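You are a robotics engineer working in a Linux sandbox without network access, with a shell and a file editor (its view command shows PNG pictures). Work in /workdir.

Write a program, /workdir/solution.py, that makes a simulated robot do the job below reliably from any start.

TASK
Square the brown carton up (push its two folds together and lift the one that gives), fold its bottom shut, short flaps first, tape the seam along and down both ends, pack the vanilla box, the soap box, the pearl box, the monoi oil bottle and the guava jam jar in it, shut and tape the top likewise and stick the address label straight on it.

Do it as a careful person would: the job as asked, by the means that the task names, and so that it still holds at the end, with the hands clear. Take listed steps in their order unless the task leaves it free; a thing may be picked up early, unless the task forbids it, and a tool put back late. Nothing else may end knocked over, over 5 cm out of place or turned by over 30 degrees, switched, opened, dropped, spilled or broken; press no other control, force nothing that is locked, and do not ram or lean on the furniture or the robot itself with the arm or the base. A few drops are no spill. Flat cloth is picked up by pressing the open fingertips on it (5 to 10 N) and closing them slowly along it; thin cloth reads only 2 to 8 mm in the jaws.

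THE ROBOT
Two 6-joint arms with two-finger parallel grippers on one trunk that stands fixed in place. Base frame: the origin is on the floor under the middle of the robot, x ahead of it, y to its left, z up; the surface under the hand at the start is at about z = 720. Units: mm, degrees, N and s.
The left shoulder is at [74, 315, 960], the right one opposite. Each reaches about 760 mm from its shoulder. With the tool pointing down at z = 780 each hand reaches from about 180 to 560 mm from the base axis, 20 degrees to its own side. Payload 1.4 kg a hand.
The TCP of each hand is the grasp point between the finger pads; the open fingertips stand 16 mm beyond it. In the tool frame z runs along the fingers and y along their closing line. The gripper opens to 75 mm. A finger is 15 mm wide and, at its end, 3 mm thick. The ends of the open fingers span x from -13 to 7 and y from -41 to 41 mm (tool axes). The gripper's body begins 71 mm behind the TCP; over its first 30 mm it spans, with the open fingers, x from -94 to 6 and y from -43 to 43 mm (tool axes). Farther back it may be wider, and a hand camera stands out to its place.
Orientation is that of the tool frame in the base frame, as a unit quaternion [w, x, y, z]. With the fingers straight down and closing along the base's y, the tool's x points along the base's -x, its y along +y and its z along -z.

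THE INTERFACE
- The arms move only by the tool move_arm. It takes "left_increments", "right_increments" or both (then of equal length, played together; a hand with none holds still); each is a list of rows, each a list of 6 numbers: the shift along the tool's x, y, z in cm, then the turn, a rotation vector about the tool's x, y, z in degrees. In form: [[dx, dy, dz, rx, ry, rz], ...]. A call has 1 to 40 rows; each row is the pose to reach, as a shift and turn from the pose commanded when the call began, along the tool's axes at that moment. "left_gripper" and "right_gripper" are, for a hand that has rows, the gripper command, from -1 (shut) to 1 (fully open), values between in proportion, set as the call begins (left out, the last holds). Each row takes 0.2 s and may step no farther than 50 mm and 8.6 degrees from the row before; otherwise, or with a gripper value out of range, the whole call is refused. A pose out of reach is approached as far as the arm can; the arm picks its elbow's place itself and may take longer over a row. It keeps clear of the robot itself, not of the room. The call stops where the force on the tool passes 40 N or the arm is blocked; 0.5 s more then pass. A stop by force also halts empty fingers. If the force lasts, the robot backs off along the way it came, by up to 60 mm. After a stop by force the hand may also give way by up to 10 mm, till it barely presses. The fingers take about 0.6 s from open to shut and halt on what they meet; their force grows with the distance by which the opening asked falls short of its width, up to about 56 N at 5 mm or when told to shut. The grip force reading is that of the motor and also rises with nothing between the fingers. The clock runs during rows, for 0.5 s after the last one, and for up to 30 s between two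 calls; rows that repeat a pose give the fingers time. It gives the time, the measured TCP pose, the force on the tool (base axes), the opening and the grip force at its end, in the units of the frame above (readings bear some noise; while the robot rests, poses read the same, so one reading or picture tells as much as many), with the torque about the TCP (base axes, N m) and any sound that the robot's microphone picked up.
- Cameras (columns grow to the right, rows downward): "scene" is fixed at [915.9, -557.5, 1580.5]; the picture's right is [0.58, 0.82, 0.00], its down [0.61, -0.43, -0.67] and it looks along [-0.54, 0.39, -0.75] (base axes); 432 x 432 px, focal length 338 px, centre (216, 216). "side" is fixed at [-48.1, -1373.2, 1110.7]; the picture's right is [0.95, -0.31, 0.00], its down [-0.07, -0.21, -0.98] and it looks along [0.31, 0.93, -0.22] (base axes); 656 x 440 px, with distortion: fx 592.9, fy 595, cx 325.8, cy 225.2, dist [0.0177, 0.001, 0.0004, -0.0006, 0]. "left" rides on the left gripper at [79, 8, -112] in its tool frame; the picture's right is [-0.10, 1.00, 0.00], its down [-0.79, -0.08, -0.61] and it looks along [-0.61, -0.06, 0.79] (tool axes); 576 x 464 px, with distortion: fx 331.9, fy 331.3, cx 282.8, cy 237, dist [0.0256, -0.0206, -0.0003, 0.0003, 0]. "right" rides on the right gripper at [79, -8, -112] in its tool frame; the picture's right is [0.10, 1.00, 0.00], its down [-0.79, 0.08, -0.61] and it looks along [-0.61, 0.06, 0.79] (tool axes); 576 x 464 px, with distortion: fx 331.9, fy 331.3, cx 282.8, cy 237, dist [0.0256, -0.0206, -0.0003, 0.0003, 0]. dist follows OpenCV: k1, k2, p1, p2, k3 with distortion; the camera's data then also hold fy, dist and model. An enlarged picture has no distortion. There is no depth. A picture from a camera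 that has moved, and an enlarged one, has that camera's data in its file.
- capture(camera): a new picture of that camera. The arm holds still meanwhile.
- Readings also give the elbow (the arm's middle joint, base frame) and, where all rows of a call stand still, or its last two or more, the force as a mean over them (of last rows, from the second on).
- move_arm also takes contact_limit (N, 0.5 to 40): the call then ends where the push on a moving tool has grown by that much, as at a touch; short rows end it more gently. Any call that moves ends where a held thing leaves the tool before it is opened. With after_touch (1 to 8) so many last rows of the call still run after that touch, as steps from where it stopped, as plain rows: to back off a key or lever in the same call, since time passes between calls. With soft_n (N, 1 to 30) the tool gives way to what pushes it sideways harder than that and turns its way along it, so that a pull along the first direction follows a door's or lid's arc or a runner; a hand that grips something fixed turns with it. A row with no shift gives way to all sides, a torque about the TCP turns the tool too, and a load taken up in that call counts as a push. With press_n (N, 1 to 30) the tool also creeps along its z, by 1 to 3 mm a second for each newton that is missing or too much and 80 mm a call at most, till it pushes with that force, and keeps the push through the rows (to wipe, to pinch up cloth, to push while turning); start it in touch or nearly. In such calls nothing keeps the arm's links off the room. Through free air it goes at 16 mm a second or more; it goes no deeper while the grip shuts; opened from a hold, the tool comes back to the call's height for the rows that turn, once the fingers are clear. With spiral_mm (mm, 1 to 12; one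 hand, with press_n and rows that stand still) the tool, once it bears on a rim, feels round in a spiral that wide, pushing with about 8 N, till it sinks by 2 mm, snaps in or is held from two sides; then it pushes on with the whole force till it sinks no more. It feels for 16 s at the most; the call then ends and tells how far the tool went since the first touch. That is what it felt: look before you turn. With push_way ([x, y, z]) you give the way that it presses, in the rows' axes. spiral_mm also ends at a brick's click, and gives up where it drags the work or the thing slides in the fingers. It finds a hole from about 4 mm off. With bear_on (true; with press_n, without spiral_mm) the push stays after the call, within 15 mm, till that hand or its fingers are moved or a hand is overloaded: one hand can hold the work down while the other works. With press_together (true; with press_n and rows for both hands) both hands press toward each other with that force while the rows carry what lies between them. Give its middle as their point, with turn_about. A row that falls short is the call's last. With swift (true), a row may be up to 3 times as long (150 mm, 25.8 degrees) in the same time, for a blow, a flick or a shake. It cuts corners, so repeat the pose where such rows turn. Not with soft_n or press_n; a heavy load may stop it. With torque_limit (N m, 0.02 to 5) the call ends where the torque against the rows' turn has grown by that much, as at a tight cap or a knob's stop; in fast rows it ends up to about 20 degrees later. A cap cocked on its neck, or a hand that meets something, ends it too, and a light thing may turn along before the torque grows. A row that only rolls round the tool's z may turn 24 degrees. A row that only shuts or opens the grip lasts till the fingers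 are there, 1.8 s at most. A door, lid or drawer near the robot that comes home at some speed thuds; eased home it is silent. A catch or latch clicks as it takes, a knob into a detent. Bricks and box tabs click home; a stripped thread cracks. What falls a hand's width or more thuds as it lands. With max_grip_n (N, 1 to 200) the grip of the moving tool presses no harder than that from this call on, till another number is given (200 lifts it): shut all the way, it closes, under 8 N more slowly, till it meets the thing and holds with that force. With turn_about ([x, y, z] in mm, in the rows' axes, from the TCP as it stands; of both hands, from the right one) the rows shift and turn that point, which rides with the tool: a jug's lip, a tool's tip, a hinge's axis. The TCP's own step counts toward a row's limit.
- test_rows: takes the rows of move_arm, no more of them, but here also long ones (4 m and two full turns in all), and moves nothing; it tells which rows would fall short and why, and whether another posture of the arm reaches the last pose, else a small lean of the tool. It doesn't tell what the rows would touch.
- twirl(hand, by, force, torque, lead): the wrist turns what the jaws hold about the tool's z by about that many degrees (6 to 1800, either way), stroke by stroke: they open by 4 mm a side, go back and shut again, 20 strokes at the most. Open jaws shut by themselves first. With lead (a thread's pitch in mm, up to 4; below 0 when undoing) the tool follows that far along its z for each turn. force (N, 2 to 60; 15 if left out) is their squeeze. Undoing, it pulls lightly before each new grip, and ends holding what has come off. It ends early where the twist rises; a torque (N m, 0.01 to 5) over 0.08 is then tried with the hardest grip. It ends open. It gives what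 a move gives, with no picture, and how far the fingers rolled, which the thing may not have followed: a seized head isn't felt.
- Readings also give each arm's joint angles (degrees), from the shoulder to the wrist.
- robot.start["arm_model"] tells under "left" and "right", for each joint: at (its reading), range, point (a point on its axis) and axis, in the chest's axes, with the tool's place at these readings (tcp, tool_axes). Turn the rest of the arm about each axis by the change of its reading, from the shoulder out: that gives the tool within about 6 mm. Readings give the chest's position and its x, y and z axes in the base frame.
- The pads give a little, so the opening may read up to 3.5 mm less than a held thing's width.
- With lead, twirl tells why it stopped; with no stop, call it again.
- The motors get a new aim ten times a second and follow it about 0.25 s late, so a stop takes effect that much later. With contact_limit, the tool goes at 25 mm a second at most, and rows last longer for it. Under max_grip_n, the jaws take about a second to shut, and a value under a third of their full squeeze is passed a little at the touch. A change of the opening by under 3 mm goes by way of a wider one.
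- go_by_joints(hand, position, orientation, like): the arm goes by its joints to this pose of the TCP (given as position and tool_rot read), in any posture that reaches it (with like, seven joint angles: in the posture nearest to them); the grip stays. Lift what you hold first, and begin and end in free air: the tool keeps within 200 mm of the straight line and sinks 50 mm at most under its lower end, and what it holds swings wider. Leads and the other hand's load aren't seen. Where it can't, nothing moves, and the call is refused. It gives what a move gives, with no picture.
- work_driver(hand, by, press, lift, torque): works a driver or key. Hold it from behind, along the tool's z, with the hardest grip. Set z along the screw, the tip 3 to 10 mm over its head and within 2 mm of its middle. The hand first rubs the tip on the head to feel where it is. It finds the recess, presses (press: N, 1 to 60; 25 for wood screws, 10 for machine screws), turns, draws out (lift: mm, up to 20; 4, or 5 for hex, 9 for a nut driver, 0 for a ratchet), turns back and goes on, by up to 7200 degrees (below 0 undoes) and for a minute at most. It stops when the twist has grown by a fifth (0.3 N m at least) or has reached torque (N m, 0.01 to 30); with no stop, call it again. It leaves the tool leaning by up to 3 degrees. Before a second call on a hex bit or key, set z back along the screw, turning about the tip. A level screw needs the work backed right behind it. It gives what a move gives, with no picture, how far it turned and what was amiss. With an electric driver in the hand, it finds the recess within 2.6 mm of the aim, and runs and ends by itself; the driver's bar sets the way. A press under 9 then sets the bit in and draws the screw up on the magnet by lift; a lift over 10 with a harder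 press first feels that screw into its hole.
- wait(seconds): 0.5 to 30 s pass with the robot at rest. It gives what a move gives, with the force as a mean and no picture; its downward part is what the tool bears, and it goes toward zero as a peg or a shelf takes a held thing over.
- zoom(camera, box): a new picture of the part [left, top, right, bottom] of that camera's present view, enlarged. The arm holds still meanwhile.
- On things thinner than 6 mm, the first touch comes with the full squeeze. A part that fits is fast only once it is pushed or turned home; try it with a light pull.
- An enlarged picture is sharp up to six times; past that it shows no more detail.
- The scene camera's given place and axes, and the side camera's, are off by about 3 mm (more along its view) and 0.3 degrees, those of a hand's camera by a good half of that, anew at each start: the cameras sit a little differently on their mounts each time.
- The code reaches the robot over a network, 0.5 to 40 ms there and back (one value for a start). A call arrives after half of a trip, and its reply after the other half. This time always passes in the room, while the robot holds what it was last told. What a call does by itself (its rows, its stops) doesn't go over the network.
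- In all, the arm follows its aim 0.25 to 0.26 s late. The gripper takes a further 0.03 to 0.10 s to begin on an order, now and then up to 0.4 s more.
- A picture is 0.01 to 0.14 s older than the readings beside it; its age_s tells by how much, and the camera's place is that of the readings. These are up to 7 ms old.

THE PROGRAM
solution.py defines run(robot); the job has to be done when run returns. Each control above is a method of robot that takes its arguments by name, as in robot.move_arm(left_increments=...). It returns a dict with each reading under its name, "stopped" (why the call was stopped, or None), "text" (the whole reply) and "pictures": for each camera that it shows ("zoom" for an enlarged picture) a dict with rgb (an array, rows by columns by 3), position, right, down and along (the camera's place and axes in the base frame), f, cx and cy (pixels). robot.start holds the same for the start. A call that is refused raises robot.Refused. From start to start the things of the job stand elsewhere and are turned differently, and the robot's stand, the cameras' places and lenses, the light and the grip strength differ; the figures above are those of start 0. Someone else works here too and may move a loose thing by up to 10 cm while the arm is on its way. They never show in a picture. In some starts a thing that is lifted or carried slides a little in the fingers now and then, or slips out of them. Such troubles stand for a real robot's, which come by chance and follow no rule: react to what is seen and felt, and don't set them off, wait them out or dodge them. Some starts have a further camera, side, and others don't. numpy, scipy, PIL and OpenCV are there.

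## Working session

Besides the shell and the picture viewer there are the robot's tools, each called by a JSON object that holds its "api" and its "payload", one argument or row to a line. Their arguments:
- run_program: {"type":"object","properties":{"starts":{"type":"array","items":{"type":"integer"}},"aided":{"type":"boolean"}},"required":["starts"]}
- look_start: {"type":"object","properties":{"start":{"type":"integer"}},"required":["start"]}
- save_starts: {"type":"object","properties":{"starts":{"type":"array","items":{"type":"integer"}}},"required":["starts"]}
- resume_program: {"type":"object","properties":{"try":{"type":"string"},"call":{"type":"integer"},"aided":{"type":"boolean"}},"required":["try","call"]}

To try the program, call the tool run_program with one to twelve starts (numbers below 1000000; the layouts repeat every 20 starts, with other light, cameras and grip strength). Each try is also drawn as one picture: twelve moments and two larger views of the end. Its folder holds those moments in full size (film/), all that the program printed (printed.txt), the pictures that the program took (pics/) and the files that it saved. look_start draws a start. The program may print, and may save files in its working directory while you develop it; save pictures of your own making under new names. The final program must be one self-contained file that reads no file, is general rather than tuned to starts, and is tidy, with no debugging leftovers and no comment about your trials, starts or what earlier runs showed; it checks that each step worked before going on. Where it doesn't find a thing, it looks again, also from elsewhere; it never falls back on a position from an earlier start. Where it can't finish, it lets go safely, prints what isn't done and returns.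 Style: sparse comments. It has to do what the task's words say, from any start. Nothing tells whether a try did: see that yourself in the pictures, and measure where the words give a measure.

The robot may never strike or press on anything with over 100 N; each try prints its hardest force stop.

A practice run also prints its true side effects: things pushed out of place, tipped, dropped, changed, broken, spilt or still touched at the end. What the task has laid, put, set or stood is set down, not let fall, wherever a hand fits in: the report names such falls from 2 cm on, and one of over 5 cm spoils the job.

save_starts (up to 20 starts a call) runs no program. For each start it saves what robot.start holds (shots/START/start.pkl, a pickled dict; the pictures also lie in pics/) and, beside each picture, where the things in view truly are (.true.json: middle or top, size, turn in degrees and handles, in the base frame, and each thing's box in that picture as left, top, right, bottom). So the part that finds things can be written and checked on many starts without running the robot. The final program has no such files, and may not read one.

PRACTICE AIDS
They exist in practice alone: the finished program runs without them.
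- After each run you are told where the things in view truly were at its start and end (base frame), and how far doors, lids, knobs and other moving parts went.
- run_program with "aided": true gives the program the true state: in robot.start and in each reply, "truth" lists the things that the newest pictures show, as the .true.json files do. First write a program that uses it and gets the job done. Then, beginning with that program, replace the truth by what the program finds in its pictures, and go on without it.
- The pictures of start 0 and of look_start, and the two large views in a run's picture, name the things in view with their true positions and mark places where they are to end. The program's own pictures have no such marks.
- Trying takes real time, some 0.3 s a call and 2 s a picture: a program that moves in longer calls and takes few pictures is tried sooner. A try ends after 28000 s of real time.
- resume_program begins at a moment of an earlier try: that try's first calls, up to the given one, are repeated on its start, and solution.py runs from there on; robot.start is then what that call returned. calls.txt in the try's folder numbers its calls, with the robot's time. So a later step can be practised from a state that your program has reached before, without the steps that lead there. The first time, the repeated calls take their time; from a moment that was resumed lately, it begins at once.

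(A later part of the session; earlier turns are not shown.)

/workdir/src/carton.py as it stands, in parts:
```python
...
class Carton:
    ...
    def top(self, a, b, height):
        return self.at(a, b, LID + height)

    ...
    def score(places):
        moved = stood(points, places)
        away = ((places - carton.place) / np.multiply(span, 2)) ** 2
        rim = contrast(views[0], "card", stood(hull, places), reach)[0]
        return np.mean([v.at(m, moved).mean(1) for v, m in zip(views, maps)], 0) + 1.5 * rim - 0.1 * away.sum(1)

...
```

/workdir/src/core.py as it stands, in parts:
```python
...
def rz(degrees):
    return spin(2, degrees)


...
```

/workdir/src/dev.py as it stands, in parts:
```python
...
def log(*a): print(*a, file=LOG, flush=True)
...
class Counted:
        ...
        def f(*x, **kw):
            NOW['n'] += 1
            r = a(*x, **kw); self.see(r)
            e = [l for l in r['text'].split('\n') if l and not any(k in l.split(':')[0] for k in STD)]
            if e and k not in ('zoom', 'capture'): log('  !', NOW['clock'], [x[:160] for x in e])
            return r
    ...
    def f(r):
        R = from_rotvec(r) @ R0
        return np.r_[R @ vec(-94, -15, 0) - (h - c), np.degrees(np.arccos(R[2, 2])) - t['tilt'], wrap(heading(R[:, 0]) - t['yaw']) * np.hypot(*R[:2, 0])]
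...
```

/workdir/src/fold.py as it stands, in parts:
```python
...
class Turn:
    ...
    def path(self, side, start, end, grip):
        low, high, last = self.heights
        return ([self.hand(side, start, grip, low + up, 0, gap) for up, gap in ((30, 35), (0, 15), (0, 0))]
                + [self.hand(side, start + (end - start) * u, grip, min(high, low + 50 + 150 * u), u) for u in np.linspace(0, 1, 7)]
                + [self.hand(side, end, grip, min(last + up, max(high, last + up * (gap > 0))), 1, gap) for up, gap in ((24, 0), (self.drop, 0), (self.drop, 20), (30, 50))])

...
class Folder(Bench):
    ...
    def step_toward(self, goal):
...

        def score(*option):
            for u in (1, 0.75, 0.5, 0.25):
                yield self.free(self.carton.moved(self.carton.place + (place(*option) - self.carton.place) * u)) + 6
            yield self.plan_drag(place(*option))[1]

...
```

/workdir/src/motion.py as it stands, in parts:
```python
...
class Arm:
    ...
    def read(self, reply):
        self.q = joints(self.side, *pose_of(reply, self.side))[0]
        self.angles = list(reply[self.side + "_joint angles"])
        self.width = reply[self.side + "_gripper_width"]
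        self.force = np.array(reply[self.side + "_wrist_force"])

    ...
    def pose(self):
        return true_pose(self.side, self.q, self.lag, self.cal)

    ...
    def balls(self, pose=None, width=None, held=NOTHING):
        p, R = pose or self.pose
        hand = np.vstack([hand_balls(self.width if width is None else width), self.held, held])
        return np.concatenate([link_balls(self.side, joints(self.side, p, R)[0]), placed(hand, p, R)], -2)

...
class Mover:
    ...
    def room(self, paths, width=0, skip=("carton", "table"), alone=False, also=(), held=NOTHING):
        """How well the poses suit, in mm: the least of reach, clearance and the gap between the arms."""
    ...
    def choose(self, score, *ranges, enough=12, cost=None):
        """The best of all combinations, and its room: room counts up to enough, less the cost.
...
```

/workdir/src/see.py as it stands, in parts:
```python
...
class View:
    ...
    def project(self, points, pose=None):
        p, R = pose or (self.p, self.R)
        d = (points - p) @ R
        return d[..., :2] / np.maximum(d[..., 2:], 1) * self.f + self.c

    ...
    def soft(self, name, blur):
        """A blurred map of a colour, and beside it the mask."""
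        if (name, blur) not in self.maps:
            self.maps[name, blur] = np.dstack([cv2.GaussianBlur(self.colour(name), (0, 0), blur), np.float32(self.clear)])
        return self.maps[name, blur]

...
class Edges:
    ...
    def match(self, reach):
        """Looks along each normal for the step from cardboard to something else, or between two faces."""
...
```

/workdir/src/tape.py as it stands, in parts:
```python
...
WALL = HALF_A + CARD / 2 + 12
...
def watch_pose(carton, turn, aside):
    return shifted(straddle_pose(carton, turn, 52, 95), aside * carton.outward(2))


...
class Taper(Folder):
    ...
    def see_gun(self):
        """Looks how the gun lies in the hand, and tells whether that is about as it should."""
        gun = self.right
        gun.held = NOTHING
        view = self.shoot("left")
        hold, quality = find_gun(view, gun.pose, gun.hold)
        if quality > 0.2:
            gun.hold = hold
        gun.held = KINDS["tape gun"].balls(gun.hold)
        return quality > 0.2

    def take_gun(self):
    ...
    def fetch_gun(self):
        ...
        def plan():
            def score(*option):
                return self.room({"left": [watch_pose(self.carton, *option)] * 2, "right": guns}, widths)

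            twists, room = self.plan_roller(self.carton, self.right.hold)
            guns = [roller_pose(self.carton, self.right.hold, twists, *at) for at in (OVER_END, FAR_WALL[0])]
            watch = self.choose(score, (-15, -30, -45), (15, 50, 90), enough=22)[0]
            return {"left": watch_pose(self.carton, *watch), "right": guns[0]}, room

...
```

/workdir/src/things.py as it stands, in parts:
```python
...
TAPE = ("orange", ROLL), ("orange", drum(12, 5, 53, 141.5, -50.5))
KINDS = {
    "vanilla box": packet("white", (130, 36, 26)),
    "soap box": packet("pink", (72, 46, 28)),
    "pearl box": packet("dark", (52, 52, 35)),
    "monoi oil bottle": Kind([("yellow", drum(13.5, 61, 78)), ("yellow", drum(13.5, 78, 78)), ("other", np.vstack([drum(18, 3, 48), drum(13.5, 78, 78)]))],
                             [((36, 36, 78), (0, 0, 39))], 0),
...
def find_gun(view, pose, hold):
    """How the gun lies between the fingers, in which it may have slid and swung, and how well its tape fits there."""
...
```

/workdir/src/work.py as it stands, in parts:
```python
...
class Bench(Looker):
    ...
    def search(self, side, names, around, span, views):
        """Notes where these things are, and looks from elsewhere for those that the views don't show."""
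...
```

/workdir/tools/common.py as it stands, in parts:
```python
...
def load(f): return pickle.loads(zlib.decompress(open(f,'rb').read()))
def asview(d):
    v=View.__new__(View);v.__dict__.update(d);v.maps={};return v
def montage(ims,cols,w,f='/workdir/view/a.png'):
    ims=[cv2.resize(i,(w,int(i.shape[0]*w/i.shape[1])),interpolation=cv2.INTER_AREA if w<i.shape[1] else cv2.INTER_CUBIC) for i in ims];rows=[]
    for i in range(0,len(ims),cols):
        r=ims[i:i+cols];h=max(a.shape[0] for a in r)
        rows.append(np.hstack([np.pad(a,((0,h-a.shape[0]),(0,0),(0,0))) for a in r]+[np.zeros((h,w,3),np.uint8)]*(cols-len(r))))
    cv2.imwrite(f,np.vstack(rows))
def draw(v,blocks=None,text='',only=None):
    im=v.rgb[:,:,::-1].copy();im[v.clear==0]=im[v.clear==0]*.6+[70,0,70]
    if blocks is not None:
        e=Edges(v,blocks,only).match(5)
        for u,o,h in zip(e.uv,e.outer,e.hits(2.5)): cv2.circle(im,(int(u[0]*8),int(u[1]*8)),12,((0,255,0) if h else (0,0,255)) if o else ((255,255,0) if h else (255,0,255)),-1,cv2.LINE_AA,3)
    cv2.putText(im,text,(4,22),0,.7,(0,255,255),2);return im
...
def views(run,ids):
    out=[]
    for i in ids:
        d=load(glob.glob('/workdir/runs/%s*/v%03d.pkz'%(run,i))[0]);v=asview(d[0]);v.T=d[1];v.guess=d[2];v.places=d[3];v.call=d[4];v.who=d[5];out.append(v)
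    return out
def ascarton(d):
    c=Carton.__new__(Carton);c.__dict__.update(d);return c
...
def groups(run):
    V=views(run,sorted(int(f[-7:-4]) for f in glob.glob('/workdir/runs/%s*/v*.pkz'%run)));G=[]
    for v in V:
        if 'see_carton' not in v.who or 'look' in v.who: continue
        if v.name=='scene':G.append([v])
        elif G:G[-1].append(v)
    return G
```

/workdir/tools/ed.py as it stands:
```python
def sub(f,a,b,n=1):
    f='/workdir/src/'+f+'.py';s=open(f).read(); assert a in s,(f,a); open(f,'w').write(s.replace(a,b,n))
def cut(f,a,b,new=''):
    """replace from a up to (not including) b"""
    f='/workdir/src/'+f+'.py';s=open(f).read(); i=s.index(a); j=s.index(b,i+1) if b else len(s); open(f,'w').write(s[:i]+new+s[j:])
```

```bash
cd /workdir && grep -n -B2 -A32 "def soft" src/see.py | head -90; cat > tools/t62.py <<'E'
exec(open('/workdir/tools/common.py').read())
ims=[]
for run,i in (('079_start101',115),('079_start105',110),('078_start95',49),('078_start80',56)):
    v=views(run,[i])[0]; pose,hold=v.arms['right'][:2]
    h,q=find_gun(v,pose,hold); im=draw(v,None,'%.2f'%q)
    p,R=pose[0]+pose[1]@h[0],pose[1]@h[1]
    for sh,pts in TAPE: cv2.polylines(im,[cv2.convexHull(np.int32(8*v.project(pts@R.T+p)))],True,(0,255,0),1,cv2.LINE_AA,3)
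    ims+=[im,cv2.cvtColor(np.uint8(255*v.soft('orange',1)[...,0]),cv2.COLOR_GRAY2BGR)]
montage(ims,4,400)
E
python3 tools/t62.py
```

```text
68-        return colour(cv2.GaussianBlur(self.rgb, (0, 0), 0.8), name)
69-
70:    def soft(self, name, blur):
71-        """A blurred map of a colour, and beside it the mask."""
72-        if (name, blur) not in self.maps:
73-            self.maps[name, blur] = np.dstack([cv2.GaussianBlur(self.colour(name), (0, 0), blur), np.float32(self.clear)])
74-        return self.maps[name, blur]
75-
76-    def at(self, image, points):
77-        uv = np.rint(self.project(points)).astype(int)
78-        return image[np.clip(uv[..., 1], 0, len(image) - 1), np.clip(uv[..., 0], 0, image.shape[1] - 1)]
79-
80-
81-def colour(rgb, name):
82-    if name == "other":
83-        return 1 - colour(rgb, "table")
84-    h, s, v = np.moveaxis(cv2.cvtColor(np.float32(rgb) / 255, cv2.COLOR_RGB2HSV), -1, 0)
85-    hue, saturation, value = COLOURS[name]
86-    h = np.where(h + 360 < hue[1] + 10, h + 360, h) if 360 < hue[1] < 500 else h
87-    return band(h, *hue, 8) * band(s, *saturation, 0.08) * band(v, *value, 0.06)
88-
89-
90-def climb(score, centre, span, step, rounds=4):
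91-    """The best place on a grid, then on finer grids about it. score takes rows of parameters."""
92-    centre, step = np.array(centre, float), np.array(step, float)
93-    counts = np.ceil(np.divide(span, step))
94-    for _ in range(rounds):
95-        grid = centre + np.array(list(itertools.product(*(np.arange(-n, n + 1) for n in counts)))) * step
96-        values = np.concatenate([score(grid[k:k + 2000]) for k in range(0, len(grid), 2000)])
97-        centre = grid[values > values.max() - 0.002].mean(0) if counts.max() <= 2 else grid[values.argmax()]
98-        counts, step = np.minimum(counts, 2), step / 2
99-    return centre, values.max()
100-
101-
102-def stood(points, places):
```

View /workdir/view/a.png

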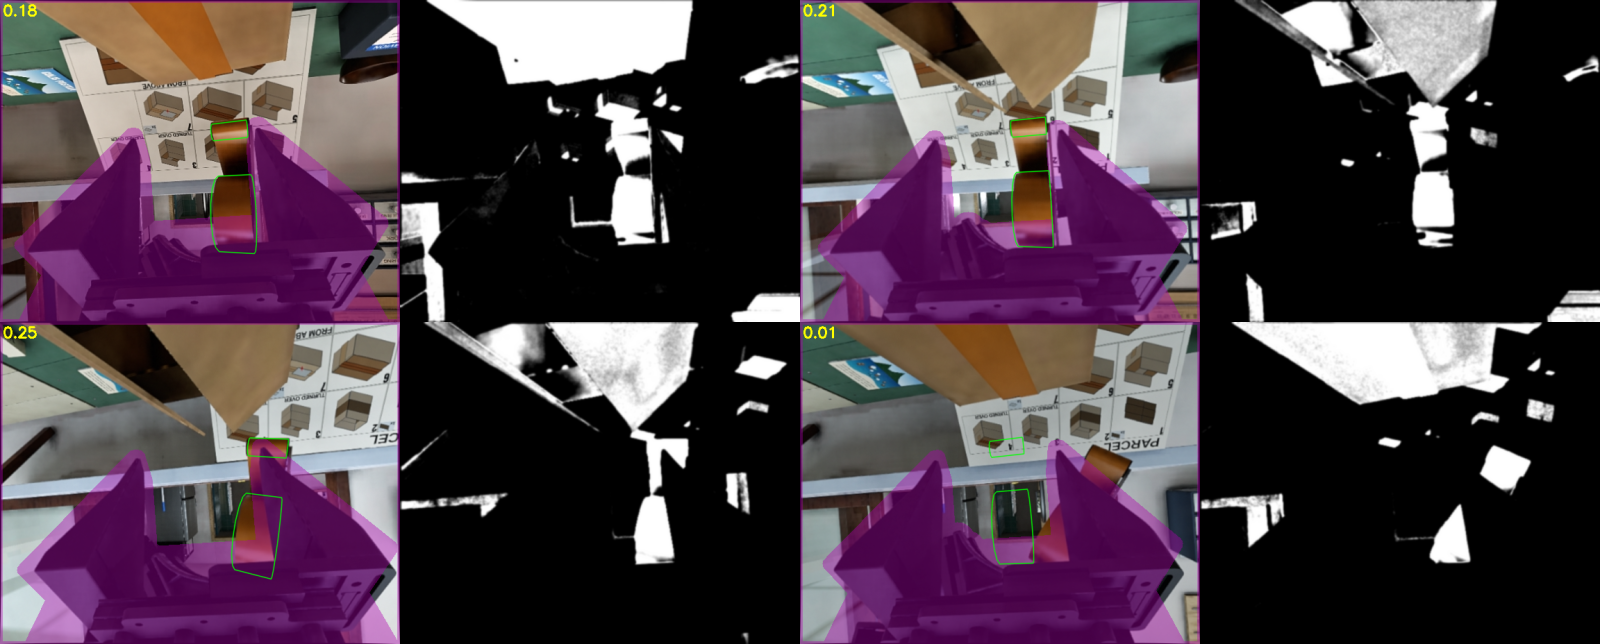

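```bash
cd /workdir && python3 - <<'E'
exec(open('tools/ed.py').read())
sub('tape','''        if quality > 0.2:
            gun.hold = hold
        gun.held = KINDS["tape gun"].balls(gun.hold)
        return quality > 0.2
''','''        seen = quality > 0.11
        if seen:
            gun.hold = hold
        gun.held = KINDS["tape gun"].balls(gun.hold)
        return seen
''')
sub('tape','''            def score(*option):
                return self.room({"left": [watch_pose(self.carton, *option)] * 2''','''            def score(option):
                return self.room({"left": [watch_pose(self.carton, *option)] * 2''')
sub('tape','''self.choose(score, (-15, -30, -45), (15, 50, 90), enough=22)[0]''','''self.choose(score, ((-15, 15), (-15, 50), (-25, 50), (-25, 90), (-35, 90), (-42, 130)), enough=22)[0][0]''')
E
sed -n '520,538p' runs/079_start101/log.txt | cut -c1-150; echo; sed -n '632,645p' runs/079_start101/log.txt | cut -c1-150; echo; for r in runs/07[89]_start*; do echo -n "$(basename $r) "; grep -A1 "heard.*snap" $r/log.txt | grep -o "heard: [a-z, ]*\|T\[[^]]*\]" | tr '\n' ' '; echo; done
```

```text
  ! 949.4 ['heard: rip, rip, rip']
m514 t949 tape/roll r e-2,0,-4 F4,1,2 w21 T[-72,7,12 b0] R[-73,-1,5] 
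  choose plan_pin/plan_beside ['-90', '46'] 10
m515 t953 tape/travel l e1,-2,1 F1,0,2 T[-72,7,12 b0] R[-73,-1,5] 
m516 t955 seal/tape l e-1,-1,1 F1,0,1 T[-72,7,12 b0] R[-73,-1,5] 
  ! 957.0 ['heard: rip']
m517 t957 tape/roll l e-5,4,-7 F0,0,14 r e1,-1,-5 F2,0,2 w21 T[-101,3,12 b1] R[-101,-4,5] 
m518 t958 tape/roll l e-5,3,-7 F-1,0,13 r e1,-1,-6 F1,0,2 w21 T[-111,3,12 b1] R[-111,-5,5] 
m519 t959 tape/roll l e-5,3,-7 F1,0,13 r e0,-1,-6 F1,0,2 w21 T[-113,2,12 b1] R[-113,-4,5] 
m520 t962 tape/roll l e-5,3,-7 F0,0,13 r e-1,-1,-1 F2,-1,-4 w21 T[-150,4,-16 b7] R[-148,-1,-20] 
m521 t963 tape/roll l e-5,3,-7 F0,0,14 r e-2,-1,-4 F-2,0,-5 w21 T[-143,5,-19 b7] R[-142,-2,-24] 
  ! 964.5 ['heard: rip']
m522 t964 tape/roll l e-22,-4,-7 F0,0,12 r e3,0,-2 F-4,0,-6 w21 T[-137,5,-16 b7] R[-131,-1,-18] 
m523 t966 tape/roll l e-22,-5,-7 F1,0,13 r e4,1,-2 F-2,-1,-2 w21 T[-135,3,-54 b8] R[-130,-3,-55] 
  ! 968.7 ['heard: snap, rip, snap']
m524 t968 tape/roll l e-22,-5,-8 F1,0,13 r e2,-3,-5 F-7,-3,-4 w21 T[-143,0,-55 b8] R[-136,-6,-57] 
m525 t972 tape/roll l e-13,-2,-7 F-1,0,12 r e-1,0,-2 F0,0,-6 w21 T[-170,3,36 b8] R[-169,-2,31] 
m526 t973 seal l e0,-2,-1 F0,-1,-2 T[-170,3,36 b8] R[-169,-1,31] 
m527 t980 arrive/travel r e-3,0,1 F-2,2,-4 w21  blue=363,-422,853,9,2

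  ! 1139.9 ['heard: rip']
m620 t1139 tape/roll l e-5,3,-7 F-1,0,12 r e4,0,-5 F2,1,2 w21 T[-97,1,12 b0] R[-96,-7,6] 
m621 t1141 tape/roll l e-5,3,-7 F1,0,12 r e5,0,-6 F1,0,2 w21 T[-112,0,12 b0] R[-111,-7,6] 
m622 t1142 tape/roll l e-6,3,-7 F0,0,13 r e4,0,-6 F2,1,1 w21 T[-113,1,12 b0] R[-112,-7,5] 
m623 t1145 tape/roll l e-6,3,-7 F0,0,12 r e2,1,2 F1,0,-2 w21 T[-146,6,-10 b6] R[-142,0,-15] 
m624 t1146 tape/roll l e-6,3,-7 F0,0,13 r e0,-1,-2 F-2,0,-5 w21 T[-143,5,-17 b6] R[-140,-1,-22] 
  ! 1147.3 ['heard: rip']
m625 t1147 tape/roll l e-21,-4,-7 F2,-1,12 r e4,0,1 F-7,0,-5 w21 T[-136,5,-12 b7] R[-131,-1,-15] 
  ! 1149.1 ['heard: rip']
m626 t1149 tape/roll l e-22,-4,-8 F1,0,13 r e5,0,2 F-3,-1,-3 w21 T[-137,1,-49 b7] R[-130,-4,-51] 
  ! 1151.5 ['heard: snap']
m627 t1151 tape/roll l e-22,-4,-7 F2,0,13 r e5,-1,-2 F-7,-2,-4 w21 T[-143,-3,-53 b7] R[-136,-6,-55] 
m628 t1155 tape/roll l e-14,-1,-7 F-1,0,13 r e0,0,0 F-1,0,-5 w21 T[-167,4,39 b6] R[-165,0,35] 
m629 t1156 seal l e0,-2,0 F3,-2,-1 T[-169,5,38 b6] R[-165,0,35] 

078_start80 heard: snap T[-138,9,-52 b3] 
078_start81 heard: snap T[-139,5,-46 b2] heard: snap T[-141,0,-54 b7] 
078_start82 heard: snap T[-138,3,-50 b0] heard: rip, snap T[-139,8,-51 b1] heard: snap, rip, snap T[-140,-1,-54 b8] 
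078_start83 heard: snap T[-136,5,-52 b1] heard: snap T[-141,-2,-54 b7] 
078_start84 heard: snap T[-139,-2,-51 b1] heard: snap, rip, snap T[-139,-1,-55 b7] 
078_start85 heard: snap T[-140,0,-49 b9] heard: snap T[-143,-5,-53 b8] 
078_start86 heard: snap T[-138,3,-49 b2] heard: rip, snap T[-142,-1,-52 b7] 
078_start88 heard: rip, snap T[-138,16,-44 b0] heard: snap T[-142,1,-54 b7] 
078_start89 heard: snap T[-139,1,-51 b1] heard: snap T[-141,2,-51 b0] heard: snap T[-139,6,-51 b1] heard: snap T[-137,3,-51 b1] heard: snap T[-137,4,-52 b1] heard: snap T[-136,2,-46 b1] 
078_start92 heard: snap T[-137,9,-52 b2] heard: snap T[-140,-4,-53 b7] 
078_start94 heard: snap T[-140,3,-52 b2] heard: snap, rip, snap, rip, snap, rip, snap T[-142,3,-54 b8] 
078_start95 heard: rip, snap T[-143,0,-48 b9] heard: snap T[-138,-1,-53 b7] 
079_start100 heard: snap T[-139,-1,-47 b2] heard: snap T[-140,-4,-54 b9] 
079_start101 heard: snap T[-139,-1,-49 b2] heard: snap, rip, snap T[-143,0,-55 b8] heard: snap T[-143,-3,-53 b7] 
079_start102 heard: snap T[-139,0,-49 b1] heard: snap T[-140,-3,-52 b7] 
079_start103 heard: rip, snap T[-135,11,-49 b2] heard: snap T[-143,-2,-53 b6] 
079_start104 heard: snap T[-140,1,-48 b0] 
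079_start105 heard: rip, snap T[-138,5,-49 b2] heard: snap T[-140,0,-52 b9] 
079_start106 heard: rip, snap T[-137,6,-49 b2] heard: snap T[-140,-8,-53 b7] 
079_start107 heard: snap T[-141,-1,-50 b0] 
079_start108 heard: snap, rip T[98,4,12 b0] heard: rip, snap T[-138,11,-49 b7] heard: snap T[-142,-4,-54 b9] 
079_start109 heard: snap T[-139,2,-52 b3] heard: snap, rip, snap, rip, snap, rip, snap, rip T[-140,1,-54 b9] 
079_start110 heard: snap T[-136,11,-46 b2] heard: snap T[-141,-5,-53 b7] 
079_start111 heard: snap T[-141,1,-48 b-1] heard: snap T[-141,-1,-50 b7] 
```

```bash
cd /workdir; cat > tools/t63.py <<'E'
exec(open('/workdir/tools/common.py').read())
ims=[]
for p in sys.argv[2:]:
  for d in sorted(glob.glob('/workdir/runs/%s*'%p)):
    run=os.path.basename(d)
    ids=sorted(int(f[-7:-4]) for f in glob.glob(d+'/v*.pkz'))
    V=[]
    for i in ids:
        dd=load(d+'/v%03d.pkz'%i)
        if 'taped' in dd[5] and 'see_carton' not in dd[5]:
            v=asview(dd[0]);v.T=dd[1];v.guess=dd[2];v.who=dd[5];V.append(v)
    for a,b in zip(V[::2],V[1::2]):
        c=ascarton(b.guess); end=int(sys.argv[1]); v=a if end<0 else b
        B,H=np.meshgrid(np.arange(-50,50,.5),np.arange(10,-75,-.5))
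        P=c.top(end*(WALL-12),0,0)+B[...,None]*(rz(c.yaw)@Y)+H[...,None]*Z
        im=cv2.remap(v.rgb[:,:,::-1].copy(),np.float32(v.project(P)),None,cv2.INTER_CUBIC)
        im=np.uint8(np.clip(im*(140/np.median(im[40:,:,2])),0,255))
        for h in (0,30,50): cv2.line(im,(0,20+2*h),(20,20+2*h),(255,255,0),1)
        cv2.putText(im,run[9:]+c.stance[0],(4,164),0,.5,(0,255,255),1); ims.append(im)
montage(ims,8,200)
E
python3 tools/t63.py -1 079 078
```

```text
(no output)
```

View /workdir/view/a.png

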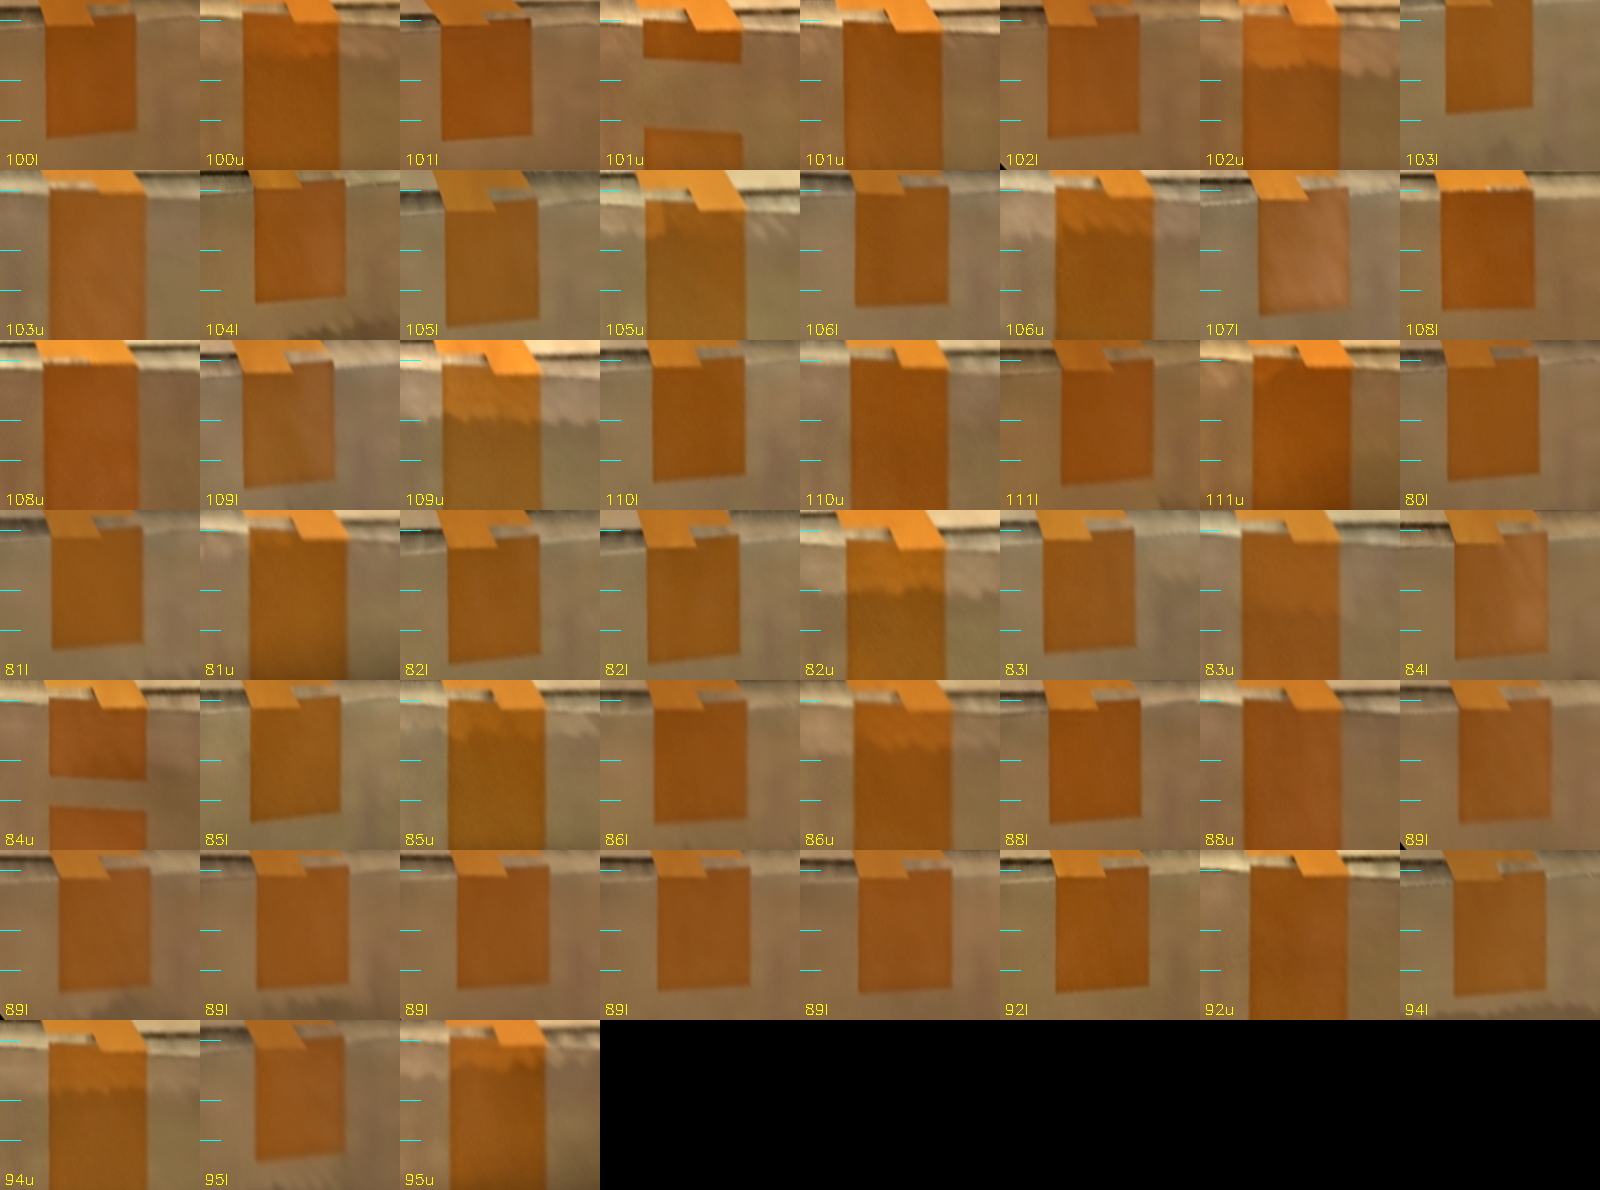

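```bash
cd /workdir && cat > tools/t64.py <<'E'
import re,glob,sys
for p in sys.argv[1:]:
  for f in sorted(glob.glob('runs/%s*/log.txt'%p)):
    L=open(f).read().split('\n'); n=0
    for i,l in enumerate(L):
        if re.match(r'== \d+ seal',l): n+=1
        if re.match(r'm\d+ t\d+ seal l',l):
            rows=[];h=''
            for x in L[i-14:i]:
                if 'heard' in x: h=''.join(w[0] for w in re.search(r'heard: ([a-z, ]+)',x).group(1).split(', '))
                if 'tape/roll' in x:
                    m=re.search(r'l e(\S+) F(\S+).* r e(\S+) F(\S+).*T\[(\S+) .*R\[(\S+)\]',x)
                    if m: rows.append('l%4s r%3s F%3s T%4s R%4s %-4s'%(*[g.split(',')[0] for g in m.groups()[:1]+m.groups()[2:]],h))
                    h=''
            if len(rows)>4: print('%-4s'%f[14:-8],'BT'[n-1],' | '.join(rows[-5:-1]))
E
python3 tools/t64.py 078 079 | sort -k2,2 -s
```

```text
80   B l  -6 r  0 F  0 T-135 R-137      | l -23 r  5 F -3 T-132 R-130 r    | l -23 r  3 F -3 T-132 R-130 r    | l -24 r  4 F -6 T-138 R-127 s   
81   B l   0 r  0 F  0 T-133 R-137      | l -15 r  4 F -4 T-132 R-129 r    | l -16 r  2 F -3 T-132 R-129 r    | l -16 r  4 F -5 T-139 R-134 s   
82   B l  -5 r  1 F -1 T-135 R-137      | l -23 r  5 F -4 T-134 R-129 r    | l -23 r  5 F -3 T-133 R-130 r    | l -24 r  3 F -6 T-138 R-132 s   
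82   B l  -7 r  1 F -1 T-134 R-136      | l -24 r  7 F -2 T-132 R-126 r    | l -24 r  4 F -2 T-133 R-127 r    | l -25 r  4 F -5 T-139 R-130 rs  
83   B l  -2 r  1 F -2 T-134 R-137      | l -11 r  6 F -4 T-132 R-126 r    | l -12 r  5 F -2 T-133 R-127 r    | l -12 r  4 F -5 T-136 R-125 s   
84   B l  -3 r  0 F  0 T-136 R-136      | l -18 r  4 F -4 T-133 R-130 r    | l -19 r  6 F -2 T-133 R-130 r    | l -19 r  5 F -5 T-139 R-132 s   
85   B l  -4 r -1 F -1 T-136 R-137      | l -25 r  3 F -4 T-135 R-131 r    | l -25 r  4 F -4 T-135 R-132 r    | l -26 r 10 F -5 T-140 R-126 s   
86   B l  -6 r  3 F -2 T-135 R-136 r    | l -25 r  5 F -5 T-135 R-128      | l -25 r  5 F -4 T-133 R-128 r    | l -26 r  8 F -6 T-138 R-123 s   
88   B l  -2 r  3 F -2 T-134 R-133      | l  -9 r 10 F -4 T-133 R-119 r    | l  -8 r  9 F -2 T-133 R-119 r    | l  -8 r  9 F -7 T-138 R-124 rs  
89   B l   0 r  1 F -1 T-133 R-138      | l  -2 r  3 F -5 T-132 R-134 r    | l  -2 r  3 F -3 T-133 R-134 r    | l -18 r  6 F -8 T-139 R-132 s   
89   B l  -2 r  0 F -1 T-140 R-137      | l -19 r  5 F -5 T-134 R-128 r    | l -19 r  7 F -3 T-135 R-128 r    | l -20 r  2 F -9 T-141 R-135 s   
89   B l  -3 r  0 F  0 T-133 R-139      | l -22 r  4 F -5 T-134 R-133 r    | l -22 r  3 F -3 T-133 R-133 r    | l -23 r  4 F -7 T-139 R-134 s   
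89   B l  -1 r  2 F -1 T-135 R-136      | l -20 r  5 F -4 T-132 R-131 r    | l -20 r  5 F -4 T-132 R-132 r    | l -21 r  7 F -7 T-137 R-131 s   
89   B l  -3 r -1 F -1 T-137 R-140      | l -20 r  2 F -5 T-133 R-132 r    | l -20 r  4 F -3 T-132 R-133 r    | l -20 r  4 F -7 T-137 R-127 s   
89   B l  -2 r -1 F -2 T-131 R-137      | l -19 r  3 F -4 T-131 R-132 r    | l -19 r  1 F -4 T-131 R-132 r    | l -20 r  4 F -5 T-136 R-131 s   
92   B l  -5 r  3 F -2 T-136 R-137      | l -19 r  6 F -4 T-134 R-129 r    | l -19 r  5 F -3 T-133 R-129 r    | l -20 r  7 F -7 T-137 R-126 s   
94   B l  -4 r -2 F -1 T-139 R-141      | l -22 r  3 F -3 T-135 R-132 r    | l -22 r  4 F -3 T-135 R-132 r    | l -23 r  4 F -9 T-140 R-133 s   
95   B l  -1 r -3 F -1 T-141 R-139      | l -19 r  5 F -3 T-136 R-128 r    | l -20 r  4 F -2 T-136 R-128 r    | l -20 r  3 F -6 T-143 R-134 rs  
81   T l  -3 r -3 F -1 T-146 R-145      | l -18 r  3 F -7 T-135 R-132 r    | l -18 r  4 F -4 T-135 R-131 r    | l -18 r  1 F -9 T-141 R-137 s   
82   T l  -8 r -1 F -3 T-135 R-139      | l -24 r  1 F -5 T-134 R-136 r    | l -24 r  3 F -5 T-134 R-136 r    | l -24 r  1 F -8 T-140 R-140 srs 
83   T l  -2 r -1 F -3 T-132 R-139      | l  -5 r  2 F -8 T-134 R-136 r    | l  -4 r  2 F -4 T-133 R-136 r    | l  -4 r  1 F-10 T-141 R-141 s   
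84   T l  -6 r -1 F -1 T-138 R-140      | l -23 r  3 F -5 T-134 R-131 r    | l -23 r  3 F -3 T-135 R-131      | l -23 r  0 F -9 T-139 R-136 srs 
85   T l  -8 r  3 F -2 T-135 R-135      | l -10 r  5 F -4 T-136 R-132 r    | l -10 r  5 F -4 T-136 R-131 r    | l -10 r  4 F -8 T-143 R-137 s   
86   T l  -7 r -4 F -2 T-143 R-144      | l -19 r  1 F -4 T-135 R-131 r    | l -22 r  3 F -4 T-133 R-130      | l -22 r  1 F -7 T-142 R-137 rs  
88   T l  -3 r  2 F -1 T-134 R-137      | l -20 r  3 F -6 T-132 R-134 r    | l -21 r  7 F -6 T-132 R-132 r    | l -21 r  3 F -9 T-142 R-139 s   
92   T l  -1 r -3 F -2 T-136 R-139      | l -16 r  0 F -5 T-136 R-136 r    | l -16 r  1 F -4 T-135 R-135 r    | l -16 r  0 F -7 T-140 R-140 s   
94   T l  -6 r -4 F -1 T-137 R-144      | l -23 r -1 F -5 T-134 R-138 r    | l -23 r -1 F -3 T-133 R-137 r    | l -23 r -1 F -8 T-142 R-142 srsrsrs
95   T l  -3 r  0 F -1 T-135 R-137      | l -17 r  3 F -5 T-130 R-130 r    | l -18 r  4 F -3 T-132 R-130 r    | l -18 r  1 F -6 T-138 R-136 s   
100  B l  -5 r  1 F  0 T-135 R-137      | l -26 r  5 F -4 T-133 R-130 r    | l -26 r  4 F -3 T-134 R-131 r    | l -27 r  7 F -5 T-139 R-127 s   
101  B l  -3 r -2 F -1 T-142 R-139      | l -22 r  3 F -4 T-135 R-129 r    | l -22 r  3 F -3 T-134 R-128 r    | l -23 r  3 F -6 T-139 R-133 s   
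102  B l  -5 r  3 F  0 T-135 R-134      | l -23 r  6 F -4 T-134 R-128 r    | l -23 r  4 F -3 T-133 R-129 r    | l -24 r  8 F -6 T-139 R-126 s   
103  B l  -5 r  0 F -1 T-135 R-138      | l -17 r  7 F -4 T-132 R-124 r    | l -18 r  8 F -2 T-132 R-124 r    | l -18 r  9 F -6 T-135 R-122 rs  
104  B l  -4 r -1 F -1 T-135 R-137      | l  -7 r  2 F -6 T-133 R-132 r    | l  -7 r  3 F -2 T-133 R-133 r    | l  -7 r  2 F -7 T-140 R-136 s   
105  B l  -6 r  2 F -1 T-137 R-136      | l -25 r  6 F -4 T-133 R-126 r    | l -25 r  6 F -3 T-133 R-126 r    | l -25 r  6 F -6 T-138 R-128 rs  
106  B l  -5 r  3 F -2 T-133 R-133      | l -23 r  7 F -4 T-132 R-124 r    | l -25 r  6 F -3 T-133 R-125      | l -25 r  7 F -5 T-137 R-123 rs  
107  B l  -1 r -2 F -3 T-137 R-138      | l -18 r  1 F -5 T-134 R-134 r    | l -18 r  0 F -2 T-134 R-133 r    | l -18 r -1 F -7 T-141 R-138 s   
108  B l   1 r  0 F -1 T-145 R-139      | l  -4 r  6 F -4 T-135 R-124 r    | l  -4 r  5 F -3 T-133 R-125      | l  -3 r  4 F -7 T-138 R-127 rs  
109  B l  -4 r -2 F -1 T-137 R-139      | l -22 r  6 F -5 T-133 R-130 r    | l -22 r  5 F -3 T-134 R-131 r    | l -23 r  8 F -6 T-139 R-129 s   
110  B l   1 r  3 F -2 T-134 R-135      | l -16 r  9 F -5 T-131 R-124 r    | l -16 r  7 F -3 T-133 R-124 r    | l -17 r  9 F -6 T-136 R-122 s   
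111  B l  -3 r  1 F -1 T-134 R-138      | l  -6 r  4 F -4 T-133 R-133 r    | l  -6 r  3 F -3 T-134 R-133 r    | l  -6 r  3 F -8 T-141 R-139 s   
100  T l  -5 r  0 F -2 T-136 R-138      | l  -8 r  3 F -6 T-134 R-131 r    | l  -8 r  4 F -4 T-134 R-131 r    | l  -8 r  2 F -8 T-140 R-136 s   
101  T l  -5 r -2 F -2 T-143 R-142      | l -22 r  3 F -4 T-137 R-131 r    | l -22 r  4 F -2 T-135 R-130      | l -22 r  2 F -7 T-143 R-136 srs 
101  T l  -6 r  0 F -2 T-143 R-140      | l -21 r  4 F -7 T-136 R-131 r    | l -22 r  5 F -3 T-137 R-130 r    | l -22 r  5 F -7 T-143 R-136 s   
102  T l  -7 r  0 F -1 T-135 R-135      | l  -9 r  2 F -6 T-134 R-132 r    | l  -9 r  1 F -6 T-134 R-132 r    | l  -9 r  0 F -6 T-140 R-138 s   
103  T l -11 r -1 F -1 T-138 R-140      | l -17 r  3 F -6 T-136 R-133 r    | l -17 r  4 F -4 T-135 R-132 r    | l -17 r  2 F -9 T-143 R-138 s   
104  T l -41 r  0 F  0 T  39 R-140      | l -41 r  0 F -1 T  45 R-132      | l -50 r 17 F  0 T  81 R -95      | l -50 r 28 F -1 T 106 R -71     
105  T l -10 r -1 F -2 T-142 R-139      | l -26 r  5 F -6 T-134 R-128 r    | l -26 r  6 F -3 T-133 R-127 r    | l -26 r  5 F -7 T-140 R-134 s   
106  T l  -5 r  1 F -2 T-133 R-136      | l  -7 r  2 F -5 T-133 R-133 r    | l  -7 r  3 F -4 T-133 R-131 r    | l  -7 r  1 F -7 T-140 R-139 s   
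108  T l  -9 r -2 F -1 T-142 R-141      | l -12 r  3 F -5 T-135 R-131 r    | l -12 r  5 F -4 T-134 R-130 r    | l -12 r  2 F -7 T-142 R-137 s   
109  T l  -6 r -1 F -1 T-133 R-139      | l -23 r  2 F -5 T-134 R-135 r    | l -23 r  2 F -4 T-134 R-135 r    | l -24 r  2 F -8 T-140 R-140 srsrsrsr
110  T l  -1 r -1 F -1 T-135 R-138      | l -16 r  3 F -4 T-134 R-135 r    | l -17 r  2 F -4 T-135 R-135 r    | l -18 r  2 F-10 T-141 R-139 s   
111  T l  -2 r  0 F -2 T-138 R-137      | l  -4 r  3 F -4 T-135 R-131 r    | l  -4 r  5 F -3 T-134 R-130 r    | l  -4 r  3 F -7 T-141 R-136 s   
```

```bash
cd /workdir && python3 tools/t63.py 1 079 078
```

```text
(no output)
```

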